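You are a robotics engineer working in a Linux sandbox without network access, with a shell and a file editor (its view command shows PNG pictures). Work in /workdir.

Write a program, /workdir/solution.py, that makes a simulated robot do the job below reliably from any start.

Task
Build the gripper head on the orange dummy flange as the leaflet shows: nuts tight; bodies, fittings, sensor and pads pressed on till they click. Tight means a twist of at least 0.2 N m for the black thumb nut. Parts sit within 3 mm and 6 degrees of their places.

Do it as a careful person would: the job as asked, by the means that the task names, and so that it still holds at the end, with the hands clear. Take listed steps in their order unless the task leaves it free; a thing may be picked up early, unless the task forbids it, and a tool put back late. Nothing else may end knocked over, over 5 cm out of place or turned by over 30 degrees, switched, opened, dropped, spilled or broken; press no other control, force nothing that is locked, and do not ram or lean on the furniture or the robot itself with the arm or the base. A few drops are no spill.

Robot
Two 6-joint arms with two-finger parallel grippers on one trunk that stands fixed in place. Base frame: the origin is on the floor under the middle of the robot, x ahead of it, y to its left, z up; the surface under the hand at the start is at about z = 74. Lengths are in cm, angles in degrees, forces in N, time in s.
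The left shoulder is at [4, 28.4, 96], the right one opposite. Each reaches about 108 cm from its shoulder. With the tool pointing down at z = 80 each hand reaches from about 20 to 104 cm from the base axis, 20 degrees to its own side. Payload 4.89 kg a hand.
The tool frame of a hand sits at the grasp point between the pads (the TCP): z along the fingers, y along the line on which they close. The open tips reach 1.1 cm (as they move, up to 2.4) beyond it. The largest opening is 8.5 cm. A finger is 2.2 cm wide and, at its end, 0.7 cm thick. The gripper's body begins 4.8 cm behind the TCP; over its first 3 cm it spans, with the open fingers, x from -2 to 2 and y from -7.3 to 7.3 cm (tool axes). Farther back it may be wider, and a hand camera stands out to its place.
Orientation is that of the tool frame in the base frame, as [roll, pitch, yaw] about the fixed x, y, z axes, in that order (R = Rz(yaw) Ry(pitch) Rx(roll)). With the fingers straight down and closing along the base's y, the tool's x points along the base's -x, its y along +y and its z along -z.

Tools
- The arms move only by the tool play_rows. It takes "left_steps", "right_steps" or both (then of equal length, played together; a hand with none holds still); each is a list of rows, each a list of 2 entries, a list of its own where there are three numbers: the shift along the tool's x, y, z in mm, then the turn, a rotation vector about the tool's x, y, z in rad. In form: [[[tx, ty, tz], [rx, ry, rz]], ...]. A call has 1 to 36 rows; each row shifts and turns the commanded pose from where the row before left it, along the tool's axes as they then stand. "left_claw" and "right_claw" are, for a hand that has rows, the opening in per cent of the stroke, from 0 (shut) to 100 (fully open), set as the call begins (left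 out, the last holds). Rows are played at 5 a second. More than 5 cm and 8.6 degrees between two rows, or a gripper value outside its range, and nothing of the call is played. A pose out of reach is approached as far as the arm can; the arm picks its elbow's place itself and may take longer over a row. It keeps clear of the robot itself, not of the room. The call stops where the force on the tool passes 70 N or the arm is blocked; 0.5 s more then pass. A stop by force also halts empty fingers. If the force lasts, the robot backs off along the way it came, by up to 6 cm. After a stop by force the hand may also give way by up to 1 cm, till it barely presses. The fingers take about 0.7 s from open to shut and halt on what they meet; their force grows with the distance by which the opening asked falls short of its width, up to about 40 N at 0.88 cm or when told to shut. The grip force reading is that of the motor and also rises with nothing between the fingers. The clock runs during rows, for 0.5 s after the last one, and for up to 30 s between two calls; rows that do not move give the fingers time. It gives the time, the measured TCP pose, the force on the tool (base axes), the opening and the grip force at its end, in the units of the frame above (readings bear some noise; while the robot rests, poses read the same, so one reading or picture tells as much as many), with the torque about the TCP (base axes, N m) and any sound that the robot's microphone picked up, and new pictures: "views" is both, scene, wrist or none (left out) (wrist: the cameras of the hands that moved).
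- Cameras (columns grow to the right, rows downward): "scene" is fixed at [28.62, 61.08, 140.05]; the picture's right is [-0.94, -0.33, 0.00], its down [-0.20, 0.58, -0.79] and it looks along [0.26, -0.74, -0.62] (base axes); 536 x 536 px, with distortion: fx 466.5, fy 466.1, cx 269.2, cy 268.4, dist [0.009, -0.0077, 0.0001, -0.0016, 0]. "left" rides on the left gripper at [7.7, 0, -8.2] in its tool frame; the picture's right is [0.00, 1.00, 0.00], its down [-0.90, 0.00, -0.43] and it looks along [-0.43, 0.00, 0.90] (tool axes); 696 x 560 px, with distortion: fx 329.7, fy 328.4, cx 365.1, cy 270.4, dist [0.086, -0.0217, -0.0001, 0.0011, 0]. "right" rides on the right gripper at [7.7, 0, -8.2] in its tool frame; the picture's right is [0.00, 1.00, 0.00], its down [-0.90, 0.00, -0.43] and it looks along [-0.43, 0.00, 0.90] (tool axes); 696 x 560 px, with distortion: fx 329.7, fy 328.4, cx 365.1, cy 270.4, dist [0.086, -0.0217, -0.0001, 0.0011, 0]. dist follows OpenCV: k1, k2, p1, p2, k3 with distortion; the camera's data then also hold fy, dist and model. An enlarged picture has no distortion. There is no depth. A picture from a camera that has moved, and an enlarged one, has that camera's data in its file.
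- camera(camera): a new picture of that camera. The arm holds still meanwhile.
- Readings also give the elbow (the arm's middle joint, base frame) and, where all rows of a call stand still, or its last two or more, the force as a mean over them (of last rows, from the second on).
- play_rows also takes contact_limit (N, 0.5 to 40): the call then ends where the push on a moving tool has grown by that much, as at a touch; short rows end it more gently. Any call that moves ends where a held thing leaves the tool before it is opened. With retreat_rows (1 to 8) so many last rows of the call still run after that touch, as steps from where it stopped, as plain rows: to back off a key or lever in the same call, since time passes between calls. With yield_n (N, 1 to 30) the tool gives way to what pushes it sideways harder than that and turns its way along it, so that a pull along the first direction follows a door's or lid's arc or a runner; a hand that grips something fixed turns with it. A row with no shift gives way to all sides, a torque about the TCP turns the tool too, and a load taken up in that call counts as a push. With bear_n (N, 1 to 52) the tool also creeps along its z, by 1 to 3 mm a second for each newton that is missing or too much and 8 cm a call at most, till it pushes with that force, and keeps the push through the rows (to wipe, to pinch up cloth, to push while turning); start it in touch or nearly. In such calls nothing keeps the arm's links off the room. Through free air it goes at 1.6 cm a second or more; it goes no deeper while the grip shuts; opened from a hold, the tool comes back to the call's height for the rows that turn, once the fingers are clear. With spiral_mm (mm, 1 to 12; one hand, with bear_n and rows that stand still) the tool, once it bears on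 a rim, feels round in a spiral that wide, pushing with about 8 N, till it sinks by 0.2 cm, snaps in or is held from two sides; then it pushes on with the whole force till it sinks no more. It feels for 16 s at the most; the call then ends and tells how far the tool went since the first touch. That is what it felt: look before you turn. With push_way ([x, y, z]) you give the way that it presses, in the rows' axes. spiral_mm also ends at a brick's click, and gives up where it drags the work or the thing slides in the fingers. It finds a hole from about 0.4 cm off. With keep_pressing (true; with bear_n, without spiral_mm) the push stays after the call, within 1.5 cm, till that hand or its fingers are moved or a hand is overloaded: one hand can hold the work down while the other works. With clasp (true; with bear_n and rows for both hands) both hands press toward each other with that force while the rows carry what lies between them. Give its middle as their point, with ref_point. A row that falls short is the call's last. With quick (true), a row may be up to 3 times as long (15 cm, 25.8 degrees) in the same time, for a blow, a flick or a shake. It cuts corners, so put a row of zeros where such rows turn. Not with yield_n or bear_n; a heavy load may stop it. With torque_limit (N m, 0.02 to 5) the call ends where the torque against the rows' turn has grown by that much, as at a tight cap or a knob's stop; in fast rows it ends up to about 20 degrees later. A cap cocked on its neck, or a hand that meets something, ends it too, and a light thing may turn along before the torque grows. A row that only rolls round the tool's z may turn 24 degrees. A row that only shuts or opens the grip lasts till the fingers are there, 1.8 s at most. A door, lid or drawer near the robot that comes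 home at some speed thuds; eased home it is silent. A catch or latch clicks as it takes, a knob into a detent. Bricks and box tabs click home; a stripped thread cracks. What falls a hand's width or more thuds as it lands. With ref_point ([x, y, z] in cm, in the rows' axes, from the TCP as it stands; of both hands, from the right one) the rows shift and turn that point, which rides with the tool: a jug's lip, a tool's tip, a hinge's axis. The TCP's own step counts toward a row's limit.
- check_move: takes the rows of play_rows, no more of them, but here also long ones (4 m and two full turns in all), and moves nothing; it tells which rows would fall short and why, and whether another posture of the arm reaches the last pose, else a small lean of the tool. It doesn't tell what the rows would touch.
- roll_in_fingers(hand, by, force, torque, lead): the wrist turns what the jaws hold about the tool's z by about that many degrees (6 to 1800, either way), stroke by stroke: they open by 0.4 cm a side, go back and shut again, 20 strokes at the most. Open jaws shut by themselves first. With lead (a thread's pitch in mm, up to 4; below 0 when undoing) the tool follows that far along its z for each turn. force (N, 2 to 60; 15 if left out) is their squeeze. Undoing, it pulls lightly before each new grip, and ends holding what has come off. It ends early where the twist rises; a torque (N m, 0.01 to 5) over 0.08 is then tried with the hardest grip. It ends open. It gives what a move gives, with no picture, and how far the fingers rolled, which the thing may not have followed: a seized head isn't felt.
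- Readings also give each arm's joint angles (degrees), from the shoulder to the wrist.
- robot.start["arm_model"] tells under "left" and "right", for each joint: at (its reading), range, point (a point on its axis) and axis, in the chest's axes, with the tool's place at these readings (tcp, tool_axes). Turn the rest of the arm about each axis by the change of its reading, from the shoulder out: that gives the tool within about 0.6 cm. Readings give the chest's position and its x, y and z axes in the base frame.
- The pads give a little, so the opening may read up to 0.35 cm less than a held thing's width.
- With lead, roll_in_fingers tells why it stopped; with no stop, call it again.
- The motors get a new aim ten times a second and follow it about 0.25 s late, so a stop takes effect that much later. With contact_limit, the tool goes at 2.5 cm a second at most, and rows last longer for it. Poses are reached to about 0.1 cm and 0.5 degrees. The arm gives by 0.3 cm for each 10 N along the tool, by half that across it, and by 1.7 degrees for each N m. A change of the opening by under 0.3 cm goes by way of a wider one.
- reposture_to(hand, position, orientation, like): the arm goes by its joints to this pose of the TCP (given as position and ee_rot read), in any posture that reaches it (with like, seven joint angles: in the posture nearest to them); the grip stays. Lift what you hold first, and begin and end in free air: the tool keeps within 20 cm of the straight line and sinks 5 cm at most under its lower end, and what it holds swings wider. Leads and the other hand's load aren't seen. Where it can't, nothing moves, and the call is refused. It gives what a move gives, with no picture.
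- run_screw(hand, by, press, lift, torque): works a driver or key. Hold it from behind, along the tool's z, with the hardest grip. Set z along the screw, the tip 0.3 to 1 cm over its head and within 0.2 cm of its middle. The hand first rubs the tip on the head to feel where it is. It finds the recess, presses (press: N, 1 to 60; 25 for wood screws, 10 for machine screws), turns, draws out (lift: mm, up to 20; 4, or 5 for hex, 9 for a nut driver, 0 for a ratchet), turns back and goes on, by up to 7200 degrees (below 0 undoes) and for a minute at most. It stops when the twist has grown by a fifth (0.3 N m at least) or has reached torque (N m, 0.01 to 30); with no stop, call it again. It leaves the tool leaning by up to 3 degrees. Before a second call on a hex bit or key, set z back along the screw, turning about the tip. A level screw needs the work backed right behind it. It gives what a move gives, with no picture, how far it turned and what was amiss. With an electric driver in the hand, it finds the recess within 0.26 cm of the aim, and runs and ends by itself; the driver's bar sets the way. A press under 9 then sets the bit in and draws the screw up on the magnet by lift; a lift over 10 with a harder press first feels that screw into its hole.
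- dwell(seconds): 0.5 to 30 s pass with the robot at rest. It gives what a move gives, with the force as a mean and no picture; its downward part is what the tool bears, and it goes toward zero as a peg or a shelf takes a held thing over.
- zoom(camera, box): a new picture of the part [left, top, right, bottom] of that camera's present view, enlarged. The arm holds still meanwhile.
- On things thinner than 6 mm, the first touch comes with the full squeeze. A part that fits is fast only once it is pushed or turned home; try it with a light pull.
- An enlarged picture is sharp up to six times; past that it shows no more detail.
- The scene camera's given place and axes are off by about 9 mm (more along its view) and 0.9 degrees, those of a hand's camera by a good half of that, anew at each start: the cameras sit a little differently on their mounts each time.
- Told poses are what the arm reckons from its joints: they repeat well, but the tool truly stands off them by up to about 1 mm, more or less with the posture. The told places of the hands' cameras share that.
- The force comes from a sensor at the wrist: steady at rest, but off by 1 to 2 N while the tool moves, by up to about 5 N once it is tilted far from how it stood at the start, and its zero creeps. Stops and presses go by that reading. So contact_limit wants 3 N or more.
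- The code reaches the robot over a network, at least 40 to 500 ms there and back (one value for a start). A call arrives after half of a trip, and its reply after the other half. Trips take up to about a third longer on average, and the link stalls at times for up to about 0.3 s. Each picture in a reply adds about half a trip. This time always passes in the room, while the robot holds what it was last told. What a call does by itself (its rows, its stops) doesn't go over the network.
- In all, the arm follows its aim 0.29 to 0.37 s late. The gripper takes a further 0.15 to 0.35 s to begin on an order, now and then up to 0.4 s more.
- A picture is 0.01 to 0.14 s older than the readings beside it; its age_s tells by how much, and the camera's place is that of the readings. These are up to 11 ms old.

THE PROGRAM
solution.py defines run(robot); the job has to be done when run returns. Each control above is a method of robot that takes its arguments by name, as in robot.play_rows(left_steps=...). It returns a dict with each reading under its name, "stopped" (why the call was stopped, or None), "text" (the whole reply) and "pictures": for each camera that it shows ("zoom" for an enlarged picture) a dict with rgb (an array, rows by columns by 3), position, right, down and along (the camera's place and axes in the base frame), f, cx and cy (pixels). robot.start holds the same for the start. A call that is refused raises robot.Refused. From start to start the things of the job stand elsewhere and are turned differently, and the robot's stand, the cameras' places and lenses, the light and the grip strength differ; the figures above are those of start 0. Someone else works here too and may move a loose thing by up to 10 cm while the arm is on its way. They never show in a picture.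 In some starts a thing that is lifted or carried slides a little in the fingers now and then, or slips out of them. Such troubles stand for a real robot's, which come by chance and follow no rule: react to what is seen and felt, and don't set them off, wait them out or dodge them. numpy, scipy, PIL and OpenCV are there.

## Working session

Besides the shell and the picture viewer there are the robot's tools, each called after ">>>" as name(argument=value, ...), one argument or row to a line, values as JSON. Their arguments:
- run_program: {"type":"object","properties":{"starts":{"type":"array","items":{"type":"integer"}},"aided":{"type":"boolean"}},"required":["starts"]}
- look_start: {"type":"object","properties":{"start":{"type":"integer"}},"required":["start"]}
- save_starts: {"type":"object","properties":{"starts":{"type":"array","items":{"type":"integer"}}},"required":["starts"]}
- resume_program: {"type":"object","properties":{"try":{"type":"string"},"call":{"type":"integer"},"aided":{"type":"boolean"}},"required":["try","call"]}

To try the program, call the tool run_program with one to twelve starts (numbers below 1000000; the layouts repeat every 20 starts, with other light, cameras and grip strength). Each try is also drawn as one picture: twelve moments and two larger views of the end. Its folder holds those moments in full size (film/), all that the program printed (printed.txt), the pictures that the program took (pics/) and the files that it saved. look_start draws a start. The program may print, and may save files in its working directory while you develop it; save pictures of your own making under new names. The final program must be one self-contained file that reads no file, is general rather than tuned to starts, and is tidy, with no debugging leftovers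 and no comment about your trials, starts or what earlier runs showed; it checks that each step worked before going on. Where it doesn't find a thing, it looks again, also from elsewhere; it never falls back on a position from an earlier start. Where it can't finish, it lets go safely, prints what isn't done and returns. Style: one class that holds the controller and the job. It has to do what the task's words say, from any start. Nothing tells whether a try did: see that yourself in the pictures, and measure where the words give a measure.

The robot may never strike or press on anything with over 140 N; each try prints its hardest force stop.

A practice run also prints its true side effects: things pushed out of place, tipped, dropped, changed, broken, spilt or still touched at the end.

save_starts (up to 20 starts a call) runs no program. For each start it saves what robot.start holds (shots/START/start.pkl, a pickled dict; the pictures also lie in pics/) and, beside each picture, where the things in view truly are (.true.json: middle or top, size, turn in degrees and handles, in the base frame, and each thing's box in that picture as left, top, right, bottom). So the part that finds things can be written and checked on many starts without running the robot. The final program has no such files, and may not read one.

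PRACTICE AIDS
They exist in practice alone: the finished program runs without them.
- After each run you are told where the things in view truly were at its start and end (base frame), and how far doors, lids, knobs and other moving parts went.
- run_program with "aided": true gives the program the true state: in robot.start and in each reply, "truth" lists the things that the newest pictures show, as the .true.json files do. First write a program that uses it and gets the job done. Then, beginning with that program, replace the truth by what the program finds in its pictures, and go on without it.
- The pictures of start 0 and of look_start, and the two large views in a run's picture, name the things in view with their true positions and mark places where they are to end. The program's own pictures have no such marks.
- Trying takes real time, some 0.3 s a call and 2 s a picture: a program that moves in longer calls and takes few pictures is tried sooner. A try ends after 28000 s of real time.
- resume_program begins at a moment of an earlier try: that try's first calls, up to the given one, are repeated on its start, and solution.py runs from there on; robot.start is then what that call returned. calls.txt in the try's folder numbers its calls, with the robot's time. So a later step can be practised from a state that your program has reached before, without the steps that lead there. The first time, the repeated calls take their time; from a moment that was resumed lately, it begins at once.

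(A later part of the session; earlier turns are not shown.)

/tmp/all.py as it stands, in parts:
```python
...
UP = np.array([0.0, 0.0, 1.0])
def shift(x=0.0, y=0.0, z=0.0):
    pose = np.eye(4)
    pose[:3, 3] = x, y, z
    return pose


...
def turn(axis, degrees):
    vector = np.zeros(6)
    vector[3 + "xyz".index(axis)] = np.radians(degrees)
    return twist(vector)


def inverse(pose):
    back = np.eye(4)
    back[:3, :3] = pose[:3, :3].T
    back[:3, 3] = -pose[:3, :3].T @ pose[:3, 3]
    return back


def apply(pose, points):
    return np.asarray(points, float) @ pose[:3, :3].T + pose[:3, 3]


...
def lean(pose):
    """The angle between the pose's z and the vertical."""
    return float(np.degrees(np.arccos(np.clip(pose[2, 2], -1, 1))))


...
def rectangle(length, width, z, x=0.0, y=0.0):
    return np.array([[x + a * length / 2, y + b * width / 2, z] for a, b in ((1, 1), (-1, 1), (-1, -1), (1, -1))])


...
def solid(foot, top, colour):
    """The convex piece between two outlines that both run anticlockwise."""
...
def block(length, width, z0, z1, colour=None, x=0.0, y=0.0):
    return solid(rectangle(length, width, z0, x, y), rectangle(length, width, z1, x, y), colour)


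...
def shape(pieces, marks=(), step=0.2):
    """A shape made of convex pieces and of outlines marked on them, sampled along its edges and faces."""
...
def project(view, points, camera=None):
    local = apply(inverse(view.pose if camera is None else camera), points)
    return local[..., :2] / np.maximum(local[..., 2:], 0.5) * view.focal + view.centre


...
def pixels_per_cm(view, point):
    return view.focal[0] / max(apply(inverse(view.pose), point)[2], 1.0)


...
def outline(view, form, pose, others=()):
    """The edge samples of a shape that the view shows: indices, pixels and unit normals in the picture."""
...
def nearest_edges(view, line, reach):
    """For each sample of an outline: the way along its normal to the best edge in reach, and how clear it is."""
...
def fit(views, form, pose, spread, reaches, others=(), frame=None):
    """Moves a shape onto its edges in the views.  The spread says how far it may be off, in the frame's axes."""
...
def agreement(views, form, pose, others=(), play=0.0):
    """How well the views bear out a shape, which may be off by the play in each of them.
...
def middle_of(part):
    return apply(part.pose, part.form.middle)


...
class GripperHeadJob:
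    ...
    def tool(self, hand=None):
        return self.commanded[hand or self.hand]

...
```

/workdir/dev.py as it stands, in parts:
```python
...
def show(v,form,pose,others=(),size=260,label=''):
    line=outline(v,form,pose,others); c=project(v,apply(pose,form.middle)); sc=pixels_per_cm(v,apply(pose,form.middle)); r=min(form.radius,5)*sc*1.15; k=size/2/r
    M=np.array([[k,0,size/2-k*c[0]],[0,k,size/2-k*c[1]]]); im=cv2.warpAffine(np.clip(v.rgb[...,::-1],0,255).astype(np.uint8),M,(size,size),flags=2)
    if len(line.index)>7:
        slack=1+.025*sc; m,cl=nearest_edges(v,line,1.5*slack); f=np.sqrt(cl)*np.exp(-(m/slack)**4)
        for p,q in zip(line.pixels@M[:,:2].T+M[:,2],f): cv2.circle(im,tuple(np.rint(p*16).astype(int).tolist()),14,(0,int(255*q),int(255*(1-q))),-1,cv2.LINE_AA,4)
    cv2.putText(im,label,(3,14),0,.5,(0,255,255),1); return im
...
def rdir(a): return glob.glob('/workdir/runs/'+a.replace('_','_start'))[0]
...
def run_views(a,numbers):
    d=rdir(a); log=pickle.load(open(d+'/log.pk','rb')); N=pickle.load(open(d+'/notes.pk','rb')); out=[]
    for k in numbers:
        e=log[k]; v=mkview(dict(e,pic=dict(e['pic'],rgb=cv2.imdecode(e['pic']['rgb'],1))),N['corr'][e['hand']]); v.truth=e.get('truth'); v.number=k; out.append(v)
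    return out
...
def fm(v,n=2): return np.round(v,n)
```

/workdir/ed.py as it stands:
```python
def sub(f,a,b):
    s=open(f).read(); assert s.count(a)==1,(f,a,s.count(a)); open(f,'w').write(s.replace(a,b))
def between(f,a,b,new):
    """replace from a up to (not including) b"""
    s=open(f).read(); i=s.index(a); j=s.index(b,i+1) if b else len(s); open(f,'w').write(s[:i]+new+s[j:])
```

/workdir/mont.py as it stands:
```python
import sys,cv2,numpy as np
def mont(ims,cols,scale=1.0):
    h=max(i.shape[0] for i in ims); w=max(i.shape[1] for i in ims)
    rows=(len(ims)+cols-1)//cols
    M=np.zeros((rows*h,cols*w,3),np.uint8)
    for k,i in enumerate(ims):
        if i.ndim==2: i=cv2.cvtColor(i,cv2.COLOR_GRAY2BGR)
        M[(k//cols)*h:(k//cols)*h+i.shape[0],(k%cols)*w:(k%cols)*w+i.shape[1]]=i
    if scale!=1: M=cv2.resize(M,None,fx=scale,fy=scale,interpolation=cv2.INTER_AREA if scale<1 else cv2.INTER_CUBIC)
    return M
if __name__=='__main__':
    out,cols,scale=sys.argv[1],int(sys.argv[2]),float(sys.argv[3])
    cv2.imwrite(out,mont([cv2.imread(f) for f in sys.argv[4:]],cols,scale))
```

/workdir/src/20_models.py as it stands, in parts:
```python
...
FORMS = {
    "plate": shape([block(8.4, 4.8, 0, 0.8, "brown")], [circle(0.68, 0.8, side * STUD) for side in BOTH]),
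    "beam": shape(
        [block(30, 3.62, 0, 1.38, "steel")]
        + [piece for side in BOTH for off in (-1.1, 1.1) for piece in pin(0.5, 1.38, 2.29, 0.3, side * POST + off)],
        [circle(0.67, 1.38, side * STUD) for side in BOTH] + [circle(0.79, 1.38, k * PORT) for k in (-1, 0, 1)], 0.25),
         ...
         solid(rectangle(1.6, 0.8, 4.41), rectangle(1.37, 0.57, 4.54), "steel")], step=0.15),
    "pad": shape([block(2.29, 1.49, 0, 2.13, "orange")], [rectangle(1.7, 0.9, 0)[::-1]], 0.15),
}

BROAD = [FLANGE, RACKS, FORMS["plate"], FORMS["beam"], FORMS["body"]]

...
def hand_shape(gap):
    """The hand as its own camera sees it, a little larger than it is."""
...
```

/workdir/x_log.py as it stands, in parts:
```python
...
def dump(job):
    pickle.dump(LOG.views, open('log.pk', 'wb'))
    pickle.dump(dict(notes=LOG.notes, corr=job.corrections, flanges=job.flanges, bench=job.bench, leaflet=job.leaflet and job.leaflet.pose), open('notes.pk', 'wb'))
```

View /workdir/v/a.png

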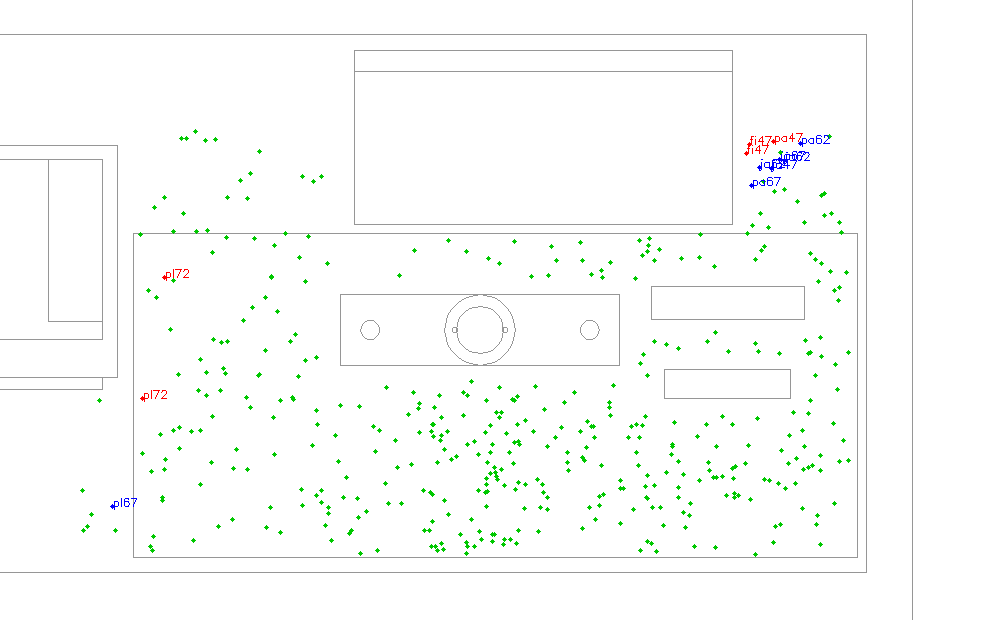

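```bash
cd /workdir; cat > src/42_held.py <<'EOF'


def snugness(view, form, pose):
    """The share of a shape's outline that lies right on edges, less a toll for the rest."""
    line = outline(view, form, pose)
    if len(line.index) < 8:
        return 0.0
    misses, clearness = nearest_edges(view, line, 4)
    return line.lengths @ (np.sqrt(clearness) * np.exp(-(misses / 2.5) ** 2) - 0.3)


def fit_held(view, kind, pose, spread, reach):
    """A part fitted between the finger pads, which leave it free to slide along them and to turn about y."""
    form, frame = FORMS[kind], view.tool @ shift(z=1.5)
    for reaches in ((reach, reach / 2), (0.1, 0.06, 0.05)):
        if kind in HEXAGONAL:
            pose = max((pose @ turn("z", yaw) for yaw in range(-30, 30, 6)), key=lambda tried: snugness(view, form, tried))
        start = pose
        pose = fit([view], form, pose, spread, reaches, frame=frame)
    match = agreement([view], form, pose)
    return Record(kind=kind, form=form, pose=pose, match=match, score=match.edges + match.explained, snug=snugness(view, form, pose))
HEXAGONAL=("fitting","sensor")
EOF
cat > t_held.py <<'EOF'
from dev import *
H=[h for h in pickle.load(open('held.pk','rb')) if '014_' in h['run'] or '33' in h['run']]; H=H[int(sys.argv[1])::2]; out=[]
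for h in H:
    a=h['run'].split('/')[1].replace('_start','_'); v=run_views(a,h['views'][:1])[0]; kind=h['kind']
    gap=pickle.load(open(h['run']+'/log.pk','rb'))[v.number]['gap']; v.screens=[Record(form=hand_shape(gap+.22),pose=v.tool)]
    t0=time.time(); st=fit_held(v,kind,v.tool@h['grip'],[.05,.04,.05,.3,.35,.4],.15); C=[]
    for z,x,t in itertools.product((0,-.45,.45,.9,1.35,1.8),(0,-.4,.4),(0,-9,9)):
        p=v.tool@shift(x,0,z+1.5)@turn('y',t)@shift(z=-1.5)@h['grip']
        c=fit_held(v,kind,p,[.4,.04,.4,.3,6,.4],.35); C.append((inverse(v.tool)@c.pose,c.score,c.snug,c.match.merit,c.match.length))
    out.append((a,v.number,kind,h['grip'],(inverse(v.tool)@st.pose,st.score,st.snug,st.match.merit,st.match.length),C,time.time()-t0))
pickle.dump(out,open(f'/tmp/held{sys.argv[1]}.pk','wb'))
EOF
cat > t_held2.py <<'EOF'
from dev import *
out=sum([pickle.load(open(f,'rb')) for f in glob.glob('/tmp/held?.pk')],[])
for kind in FORMS:
    O=[o for o in out if o[2]==kind]; R=[]
    for a,n,_,g,st,C,t in O:
        b=max(C,key=lambda c:c[2]); R.append(np.r_[st[0][[0,2],3]-g[[0,2],3],b[0][[0,2],3]-g[[0,2],3],st[1],b[1]-st[1],b[2]/st[2],t])
        if b[2]/st[2]>1.25 or st[2]<0 or b[1]-st[1]>.15: print('    ',a,n,fm(R[-1]),'tilt',round(np.degrees(np.arcsin(np.cross(g[:3,2],b[0][:3,2])[1])),1))
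    R=np.array(R); print(kind,len(R),'med',fm(np.median(R,0)),'mad',fm(1.48*np.median(abs(R-np.median(R,0)),0)))
EOF
export OMP_NUM_THREADS=1 OPENBLAS_NUM_THREADS=1; python t_held.py 0 & python t_held.py 1; wait; python t_held2.py
```

```text
plate 12 med [-0.02  0.04 -0.03  0.04  1.82  0.01  1.    0.68] mad [0.06 0.02 0.06 0.02 0.02 0.01 0.   0.04]
beam 12 med [-0.    0.02  0.01  0.03  1.89  0.    1.    1.23] mad [0.05 0.02 0.06 0.03 0.05 0.   0.   0.1 ]
     014_49 35 [ 0.01  0.04 -0.1   0.21  1.52  0.06  1.26  0.67] tilt 0.7
nut 24 med [ 0.03  0.03  0.05 -0.02  1.52  0.01  1.02  0.62] mad [0.03 0.03 0.08 0.07 0.11 0.02 0.03 0.06]
body 24 med [-0.01  0.02 -0.01  0.02  1.9   0.    1.    0.86] mad [0.04 0.04 0.04 0.04 0.03 0.   0.   0.17]
     012_33 59 [-0.07  0.03 -0.12 -0.08  0.87  0.95 11.1   2.01] tilt -0.3
fitting 24 med [-0.02  0.03 -0.04  0.05  1.57  0.01  1.01  2.  ] mad [0.03 0.03 0.05 0.05 0.12 0.03 0.01 0.09]
     014_49 61 [ 0.08  0.   -0.03  0.31  1.09  0.5   2.1   2.43] tilt 0.4
     014_50 64 [0.01 0.07 0.01 0.55 1.24 0.4  1.73 1.99] tilt 2.4
sensor 16 med [ 0.01  0.03 -0.02  0.09  1.49  0.03  1.02  1.86] mad [0.02 0.03 0.04 0.03 0.18 0.06 0.03 0.16]
     014_42 77 [-0.05 -0.01 -0.35  1.65  0.78  0.91  4.06  0.65] tilt -4.4
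     014_44 84 [-0.   -0.02 -0.88  0.49  1.43  0.18  1.13  0.59] tilt -4.9
     014_45 78 [-0.06 -0.04 -0.27  0.4   1.58  0.21  1.45  0.62] tilt 2.1
     014_47 93 [ 0.02 -0.03  0.13 -0.18  1.4  -0.03  1.44  0.57] tilt 0.3
     014_20 71 [ 0.03  0.02 -0.35  0.87  1.52  0.16  1.2   0.57] tilt 3.1
     014_44 88 [ 0.01  0.03 -0.14  0.45  1.43  0.15  1.07  0.6 ] tilt 2.9
     014_45 60 [-0.05  0.01 -0.31  0.52  1.53  0.24  1.42  0.63] tilt 2.1
     014_45 83 [-0.01 -0.03 -0.31  0.58  1.48  0.24  1.47  0.66] tilt 2.9
     014_46 63 [-0.06 -0.02 -0.21  0.28  1.62  0.17  1.09  0.62] tilt 1.0
     014_47 89 [ 0.02 -0.04 -0.65  0.78  1.29  0.09  1.3   0.6 ] tilt 2.4
jaw 45 med [-0.01 -0.03 -0.01  0.    1.62  0.03  1.06  0.65] mad [0.03 0.04 0.11 0.26 0.15 0.07 0.06 0.08]
     014_20 99 [-0.04 -0.02 -0.02 -0.01  1.52  0.18  1.38  0.42] tilt 2.2
     014_41 87 [-0.05 -0.06 -0.13  0.14  1.58  0.27  1.14  0.46] tilt 5.3
     014_44 92 [-0.02  0.04 -0.17  0.29  1.42  0.39  1.68  0.46] tilt 3.7
     014_44 100 [-0.07 -0.03 -0.19  0.17  1.65  0.17  1.37  0.46] tilt 3.2
     014_46 86 [-0.07 -0.01 -0.14  0.13  1.52  0.26  1.24  0.73] tilt 3.3
     014_47 102 [-0.02 -0.05 -0.05  0.08  1.62  0.2   1.42  0.48] tilt 3.9
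     014_50 94 [-0.01 -0.07 -0.17  0.15  1.51  0.22  1.91  0.5 ] tilt 3.8
     012_33 96 [ 0.02  0.08  0.4   0.06  1.37 -0.    1.27  0.4 ] tilt 8.1
     014_20 95 [-0.03 -0.01 -0.16  0.23  1.6   0.17  1.29  0.45] tilt 3.3
     014_41 93 [-0.01  0.04 -0.09  0.14  1.45  0.16  1.12  0.47] tilt -0.7
     014_44 96 [ 0.04  0.03 -0.09  0.28  1.43  0.36  1.99  0.45] tilt 3.1
     014_46 79 [-0.03  0.04 -0.11  0.21  1.65  0.15  1.09  0.49] tilt 3.3
     014_46 90 [-0.   -0.09 -0.09 -0.08  1.27  0.54  2.98  0.51] tilt -1.0
     014_47 98 [-0.01  0.04 -0.14  0.28  1.59  0.22  1.28  0.48] tilt 3.4
     014_50 90 [-0.08 -0.03 -0.18  0.15  1.66  0.11  1.31  0.53] tilt 3.3
pad 35 med [-0.03 -0.01 -0.05  0.05  1.62  0.09  1.15  0.46] mad [0.03 0.05 0.06 0.14 0.14 0.12 0.14 0.03]
```

```bash
cd /workdir; cat > t_held3.py <<'EOF'
from dev import *
out=sum([pickle.load(open(f,'rb')) for f in glob.glob('/tmp/held?.pk')],[]); A=[];B=[]
for key in sys.argv[1:]:
    a,n,kind,g,st,C,t=[o for o in out if f'{o[0]}:{o[1]}'==key][0]; b=max(C,key=lambda c:c[2]); v=run_views(a,[n])[0]; f=FORMS[kind]
    v.screens=[Record(form=hand_shape(pickle.load(open(rdir(a)+'/log.pk','rb'))[n]['gap']+.22),pose=v.tool)]
    A.append(show(v,f,v.tool@st[0],size=300,label=key)); B.append(show(v,f,v.tool@b[0],size=300))
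cv2.imwrite('v/a.png',mont(A+B,len(A),1))
EOF
python t_held3.py 014_44:92 014_46:90 014_50:94 014_45:60 012_33:59
```

```text
(no output)
```

View /workdir/v/a.png

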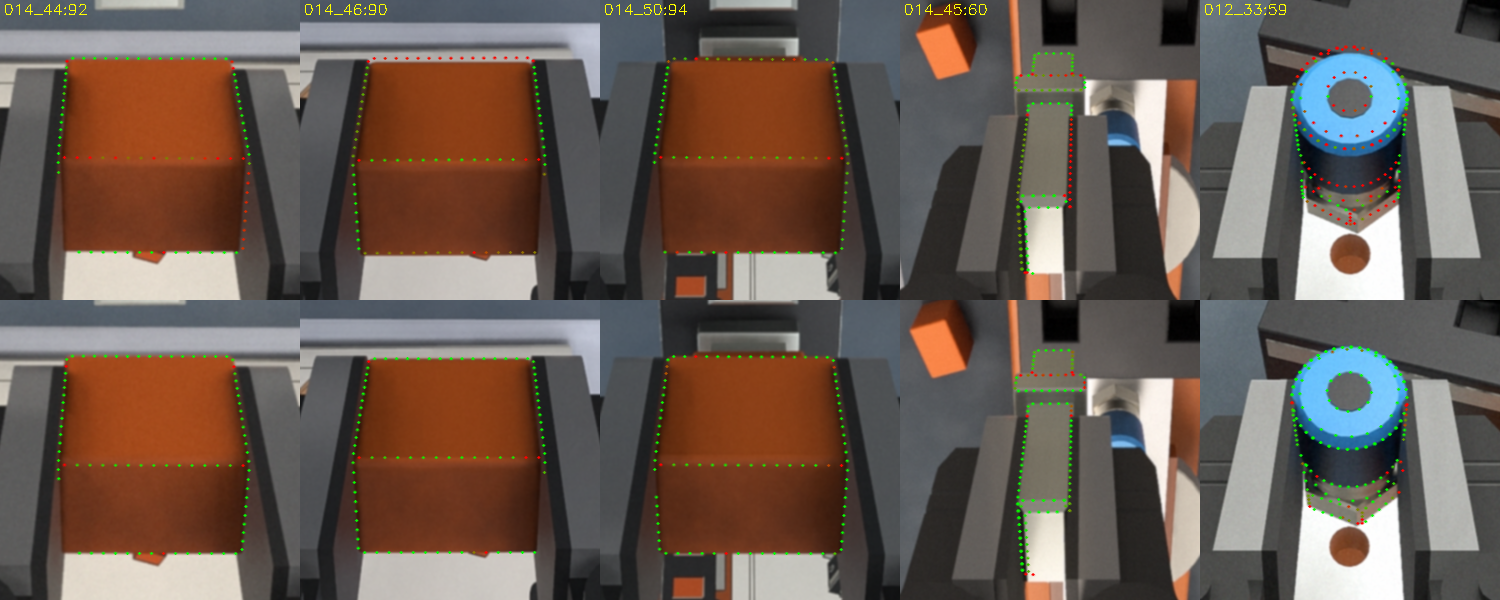

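```bash
cd /workdir; python - <<'EOF'
from ed import *
between('dims3.py',"'pad':(dict","'nut':(dict","""'pad':(dict(l=2.29,w=1.49,z=2.07,h=2.17,c=.2),lambda p:shape([block(p.l,p.w,0,p.z,"orange"),solid(rectangle(p.l,p.w,p.z),rectangle(p.l-p.c,p.w-p.c,p.h),"orange")],[rectangle(1.7,.9,0)[::-1]],.15)),
""")
EOF
python dims3.py pad 2>/dev/null
```

```text
pad l=2.287(0.002) w=1.487(0.002) z=2.114(0.004) h=2.113(0.004) c=-0.003(0.002)
   take 35 median [-0.01  0.01 -0.01 -0.15  0.04  0.  ] sd [0.01 0.01 0.03 0.2  0.18 0.05]
   held 17 median [-0.03  0.02 -0.01  0.01 -0.61 -0.02] sd [0.03 0.03 0.07 0.11 1.03 0.17]
   done 2 median [-0.02 -0.    0.08 -0.   -0.32  0.02] sd [0.01 0.   0.01 0.01 0.02 0.03]
```

```bash
cd /workdir; cat > t_a.py <<'EOF'
from dev import *
ims=[]
for a,n in (('014_44',92),('014_46',90),('014_20',100),('014_20',101),('014_50',104),('012_33',96)):
    v=run_views(a,[n])[0]; N=pickle.load(open(rdir(a)+'/notes.pk','rb')); pose=[x[3] for x in N['notes'] if x[1]==n and x[2]=='pad'][0]; f=FORMS['pad']
    c=project(v,apply(pose,f.middle)); k=400/2/(f.radius*pixels_per_cm(v,apply(pose,f.middle))*.95)
    ims.append(cv2.warpAffine(np.clip(v.rgb[...,::-1]*1.3,0,255).astype(np.uint8),np.array([[k,0,200-k*c[0]],[0,k,200-k*c[1]]]),(400,400),flags=2))
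cv2.imwrite('v/a.png',mont(ims,3,1))
EOF
python t_a.py
```

```text
(no output)
```

View /workdir/v/a.png

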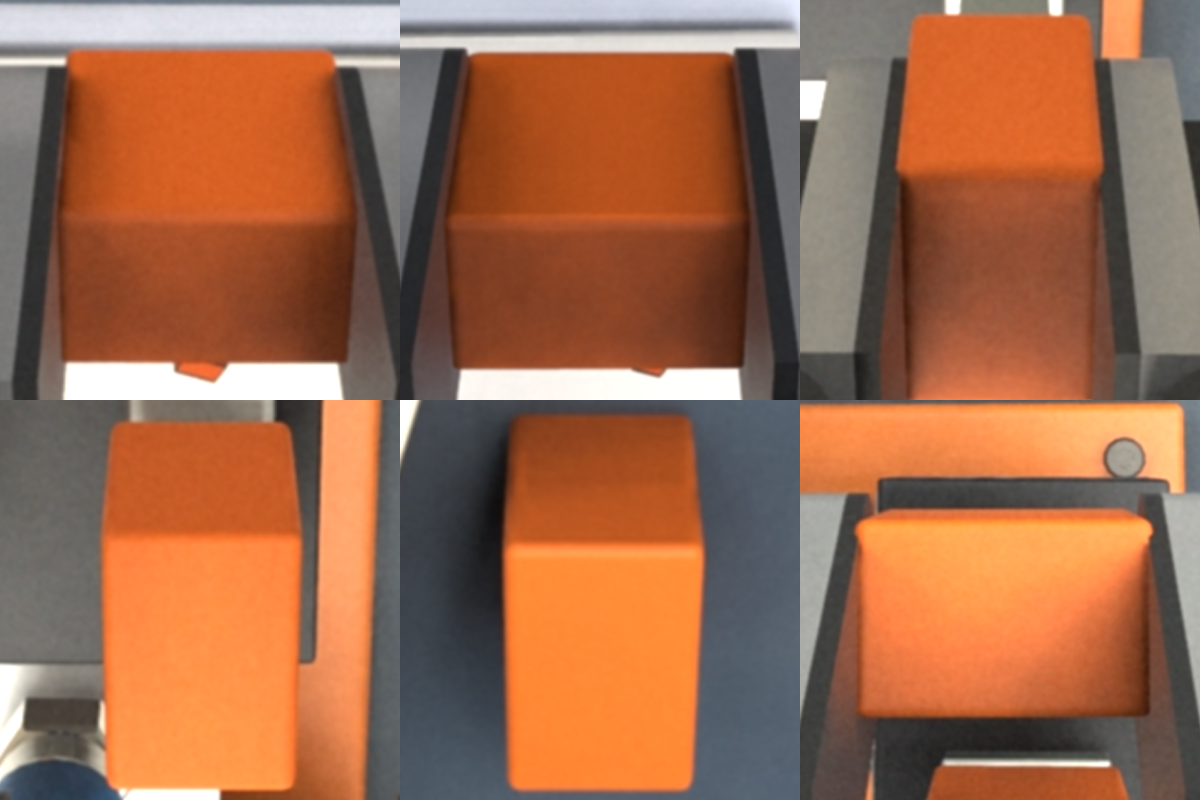

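```bash
cd /workdir; python - <<'EOF'
from ed import *
f='src/20_models.py'
between(f,'    "pad": shape(','}\n\nBROAD','''    "pad": shape(
        [solid(rectangle(2.16, 1.36, 0), rectangle(2.3, 1.5, 0.07), "orange"), block(2.3, 1.5, 0.07, 2.11, "orange"),
         solid(rectangle(2.3, 1.5, 2.11), rectangle(2.16, 1.36, 2.18), "orange")], [rectangle(1.7, 0.9, 0)[::-1]], 0.15),
''')
sub(f,'BROAD = [','HEXAGONAL = ("fitting", "sensor")\nBROAD = [')
EOF
cat > src/42_held.py <<'EOF'


def snugness(view, form, pose):
    """The length of a shape's outline that lies right on edges, less a toll for all of it."""
    line = outline(view, form, pose)
    if len(line.index) < 8:
        return 0.0
    misses, clearness = nearest_edges(view, line, 4)
    return line.lengths @ (np.sqrt(clearness) * np.exp(-(misses / 2.5) ** 2) - 0.3)


def fit_held(view, kind, pose, spread, reach):
    """A part fitted between the finger pads, which leave it free to slide along them and to turn about y."""
    form = FORMS[kind]
    fitted = fit([view], form, pose, spread, (reach, reach / 2, 0.1, 0.06), frame=view.tool @ shift(z=1.5))
    if kind in HEXAGONAL:
        spin = max((turn("z", yaw) for yaw in range(-30, 30, 5)), key=lambda tried: snugness(view, form, fitted @ tried))
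        fitted = fit([view], form, pose @ spin, spread, (reach, reach / 2, 0.1, 0.06), frame=view.tool @ shift(z=1.5))
    match = agreement([view], form, fitted)
    return Record(kind=kind, form=form, pose=fitted, match=match, score=match.edges + match.explained, slid=False)


def find_held(view, kind, grip):
    """A part in the fingers: near to how it was gripped, unless the view shows clearly that it has slid."""
    expected, pivot = view.tool @ grip, view.tool @ shift(z=1.5)
    found = [fit_held(view, kind, expected, [0.12, 0.05, 0.06, 0.4, 0.4, 0.6], 0.3)]
    if found[0].score > 1.8:
        return found[0]
    for down, aside, tilt in itertools.product((0, -0.45, 0.45, 0.9, 1.35, 1.8), (0, -0.45, 0.45), (0, -10, 10)):
        start = shift(z=-down) @ pivot @ shift(aside) @ turn("y", tilt) @ inverse(pivot) @ expected
        part = fit_held(view, kind, start, [0.2, 0.05, 0.25, 0.4, 4, 0.6], 0.4)
        slide = middle_of(part) - apply(expected, part.form.middle)
        tilted = lean(inverse(expected) @ part.pose)
        part.score -= 0.15 + 0.3 * min(np.hypot(*slide[:2]), 0.6) + 0.08 * abs(slide[2]) + 0.01 * min(tilted, 10)
        part.slid = True
        found.append(part)
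    return max(found, key=lambda part: part.score)
EOF
cat > t_held.py <<'EOF'
from dev import *
H=[h for h in pickle.load(open('held.pk','rb')) if '014_' in h['run'] or '33' in h['run']]; H=H[int(sys.argv[1])::2]; out=[]; rng=np.random.default_rng(0)
for h in H:
    a=h['run'].split('/')[1].replace('_start','_'); v=run_views(a,h['views'][:1])[0]; kind=h['kind']
    gap=pickle.load(open(h['run']+'/log.pk','rb'))[v.number]['gap']; v.screens=[Record(form=hand_shape(gap+.22),pose=v.tool)]
    st=find_held(v,kind,h['grip']); R=[]; ax=np.array([np.cross(v.tool[:3,1],-UP),v.tool[:3,1],-UP])
    for x,z,t in ((0,.3,0),(0,rng.uniform(.5,1.5),rng.uniform(-4,4)),(rng.choice([-.35,.35]),0,0),(0,.2,rng.choice([-8,8]))):
        pv=v.tool@shift(z=1.5); e=shift(z=z)@pv@shift(x)@turn('y',t)@inverse(pv)@st.pose; r=find_held(v,kind,inverse(v.tool)@e); R.append(ax@(r.pose-st.pose)[:3,3])
    out.append((a,v.number,kind,st.slid,ax@(st.pose-v.tool@h['grip'])[:3,3],st.score,np.array(R)))
pickle.dump(out,open(f'/tmp/held{sys.argv[1]}.pk','wb'))
EOF
cat > t_held2.py <<'EOF'
from dev import *
out=sum([pickle.load(open(f,'rb')) for f in glob.glob('/tmp/held?.pk')],[])
for kind in FORMS:
    O=[o for o in out if o[2]==kind]; D=np.array([o[4] for o in O if not o[3]]); R=np.array([o[6] for o in O])
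    print(kind,len(O),'tip med',fm(np.median(D,0)),'sd',fm(D.std(0)),'sim |x|>.15',fm((abs(R[:,:,0])>.15).mean(0)),'|z|>.25',fm((abs(R[:,:,2])>.25).mean(0)),[(o[0],o[1],fm(o[4]).tolist()) for o in O if o[3]])
EOF
export OMP_NUM_THREADS=1 OPENBLAS_NUM_THREADS=1; python t_held.py 0 & python t_held.py 1; wait; python t_held2.py
```

```text
plate 12 tip med [-0.02  0.01  0.04] sd [0.05 0.02 0.03] sim |x|>.15 [0. 0. 0. 0.] |z|>.25 [0. 0. 0. 0.] []
beam 12 tip med [ 0.   -0.    0.02] sd [0.04 0.02 0.03] sim |x|>.15 [0. 0. 0. 0.] |z|>.25 [0. 0. 0. 0.] []
nut 24 tip med [0.03 0.   0.02] sd [0.03 0.02 0.03] sim |x|>.15 [0.17 0.   0.08 0.08] |z|>.25 [0. 0. 0. 0.] []
body 24 tip med [-0.01  0.01  0.02] sd [0.04 0.01 0.06] sim |x|>.15 [0. 0. 0. 0.] |z|>.25 [0. 0. 0. 0.] []
fitting 24 tip med [-0.01  0.01  0.02] sd [0.04 0.01 0.03] sim |x|>.15 [0.   0.   0.   0.08] |z|>.25 [0.   0.   0.   0.04] []
sensor 16 tip med [0.01 0.   0.03] sd [0.03 0.02 0.03] sim |x|>.15 [0.   0.   0.12 0.19] |z|>.25 [0.   0.   0.06 0.19] [('014_49', 61, [-0.09, -0.01, 0.43]), ('014_50', 64, [-0.02, -0.01, 0.47])]
jaw 45 tip med [-0.01  0.01 -0.01] sd [0.04 0.01 0.03] sim |x|>.15 [0.18 0.13 0.2  0.33] |z|>.25 [0.24 0.11 0.27 0.24] [('014_42', 77, [-0.33, 0.04, 1.61])]
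pad 35 tip med [ 0.02  0.01 -0.05] sd [0.03 0.02 0.03] sim |x|>.15 [0.09 0.   0.03 0.11] |z|>.25 [0.03 0.   0.03 0.03] []
```

```bash
cd /workdir; F='s/the force on the tool changed by as much as was asked/F/'; awk '$1>=147 && $1<=162 || $1>=180 && $1<=192' runs/014_start51/log.txt | grep '^[0-9]' | sed "$F" | cut -c1-140; grep 'done nut' runs/014_start51/log.txt;  grep -h 'STOP' runs/014_start*/log.txt | sed 's/.*STOP row [0-9]*: //;s/heard.*//' | sort | uniq -c; grep -h 'done' runs/014_start*/log.txt | awk '{gsub(/\]/,"",$8); a[$3]=a[$3] " " int($8*100)} END{for(k in a) print k, a[k]}'
```

```text
147 318s l  cont=4 step=20 off[-0.03 0.08 2.07] F[-0.1 0.1 1.6] g2.55 STOP row 9: F 
148 319s l  step=3 off[-0.02 -0.13 1.74] F[-0.9 0.2 0.0] g2.55  
150 323s l  cont=4 step=20 off[0.14 -0.01 2.09] F[-0.8 0.4 1.6] g2.52 STOP row 16: F 
151 325s l  step=1 claw=40.71 off[-0.18 0.06 0.76] F[-0.6 0.6 1.1] g3.45  
152 327s l  cont=8 step=4 off[-0.18 0.06 0.76] F[-0.2 0.6 0.8] g3.45  
153 330s l  step=9 off[0.41 -0.18 0.15] F[-0.4 0.4 0.5] g3.45  
154 331s l  step=1 claw=24.71 off[0.41 -0.18 0.15] F[-0.1 1.2 3.2] g2.61  
155 335s l  torq=0.1 step=16 off[0.41 -0.18 0.15] F[2.1 -2.9 0.9] g2.55 T0.01  
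156 336s l  step=1 claw=40.71 off[0.41 -0.18 -0.01] F[-0.4 0.7 0.9] g3.48  
157 340s l  step=15 off[0.41 -0.18 -0.01] F[-0.2 0.4 0.7] g3.48  
158 341s l  step=1 claw=24.71 off[0.41 -0.18 0.15] F[0.3 0.5 0.6] g2.61  
159 345s l  torq=0.1 step=16 off[0.41 -0.18 0.15] F[3.1 -3.2 2.2] g2.55 T-0.01  
160 347s l  step=1 claw=40.71 off[0.41 -0.18 -0.01] F[-0.8 0.7 1.1] g3.48  
161 351s l  step=15 off[0.41 -0.18 -0.01] F[-0.8 0.1 0.7] g3.48  
162 352s l  step=1 claw=24.71 off[0.41 -0.18 0.15] F[-0.9 -1.2 1.4] g2.64  
180 404s l  step=1 claw=40.71 off[-0.08 -0.05 0.34] F[0.0 0.2 1.0] g3.45  
181 405s l  cont=8 step=2 off[-0.08 -0.05 0.34] F[-0.9 0.3 0.9] g3.45  
182 408s l  step=10 off[0.40 -0.18 0.15] F[-0.8 0.9 0.9] g3.45  
183 409s l  step=1 claw=0.0 off[0.40 -0.18 0.15] F[5.1 -4.3 1.0] g2.64  
184 415s l  torq=0.24 step=34 off[0.40 -0.18 0.15] F[-2.1 0.1 0.9] g2.52 T-0.02 STOP row 19: the torque grew by the amount asked 
185 416s l  step=1 claw=40.71 off[-0.13 0.02 0.38] F[-0.2 -0.2 0.6] g3.48  
186 417s l  cont=8 step=2 off[-0.13 0.02 0.38] F[-0.4 0.5 0.9] g3.45  
187 418s l  step=3 off[0.41 -0.18 0.14] F[-0.2 -0.2 0.9] g3.45  
188 420s l  step=1 claw=0.0 off[0.41 -0.18 0.14] F[1.1 -2.7 1.8] g2.61  
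189 426s l  torq=0.36 step=26 off[0.41 -0.18 0.14] F[2.8 2.0 1.2] g2.55 T0.02  
190 428s l  step=1 claw=39.53 off[0.41 -0.18 0.14] F[-0.2 0.9 1.0] g3.36  
191 430s l  step=6 off[0.41 -0.18 0.14] F[-0.5 0.4 0.8] g3.36  
    * done nut v33 d [0.03 0.02 -0.09] r [0.2 0.4 -0.1] e 0.72 x 0.59 c 1.00 L 12
    * done nut v41 d [0.05 -0.02 -0.00] r [0.0 -0.2 0.1] e 0.68 x 0.61 c 1.00 L 12
    315 the force on the tool changed by as much as was asked 
      9 the held thing left the tool 
     56 the torque grew by the amount asked 
pad  2 6 -1 4 -2 -7 3 6 6 4 -8 1 7 1 0 -11 -22 3 1 2 5 4 -10 -3 4 -2 9 -3 -1 -4 -13
fitting  -7 -5 -5 -7 -4 0 -3 -3 -3 -4 -2 -9 -2 -4 0 -4 -5 0 -2 -4 -4 -6
nut  -10 -13 -8 -12 -8 -8 -10 -4 -11 -20 -7 -12 -10 -10 -11 -13 -10 -8 -14 -14 -9 0
body  -2 0 2 -5 4 -6 -3 -3 5 -2 -7 -1 -1 -4 1 -11 2 -4 3 -6 2 6
beam  -10 -11 -17 -13 -5 -4 -12 -8 -8 -9 -3
jaw  -5 -8 2 1 -14 -15 1 -12 -16 -11 -12 3 2 -6 -7 -4 -12 6 -4 2 -1 -11 -4 -4 -3 -12 -10 0 -12 -14 -8 -8 -12 -7 -11 -10 -2 -13 -7
plate  -4 4 -2 0 -1 -3 -2 1 1 -3 -3
sensor  -14 -17 -14 -12 -11 -2 -10 -14 -11 -7 -14
```

```bash
cd /workdir; grep -rho 'stopped in row[^/]*' runs/00*/log.txt runs/00*/printed.txt runs/01[01]*/log.txt 2>/dev/null | sed 's/row [0-9]*/row N/;s/(.* hand)//;s/ \(left\|right\) joints.*//;s/ heard.*//' | sort | uniq -c | cut -c1-260; sed -n '60,63p' runs/014_start45/calls.txt | cut -c1-300; grep -m2 -i 'commanded' runs/014_start45/calls.txt | cut -c1-400
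```

```text
      1 stopped in row N (l []
      1 stopped in row N (l [] [(81.7, -2.0)]
      2 stopped in row N (le []
      1 stopped in row N (le [] [(81.7, -12.0)]
      1 stopped in row N (le [] [(81.7, -15.0)]
      1 stopped in row N (le [] [(81.7, -18.0)]
      1 stopped in row N (le [] [(81.7, -22.0)]
      1 stopped in row N (le [] [(81.7, -5.0)]
      1 stopped in row N (le [] [(81.7, -9.0)]
      6 stopped in row N : it sank and bears again, or is held from two sides; the commanded pose is now the measured one
     34 stopped in row N : the force on the tool changed by as much as was asked; the commanded pose now lies on the row's line, as far along as the tool got
60 117.9 s play_rows
61 120.1 s play_rows
62 122.4 s play_rows
63 124.9 s play_rows
```

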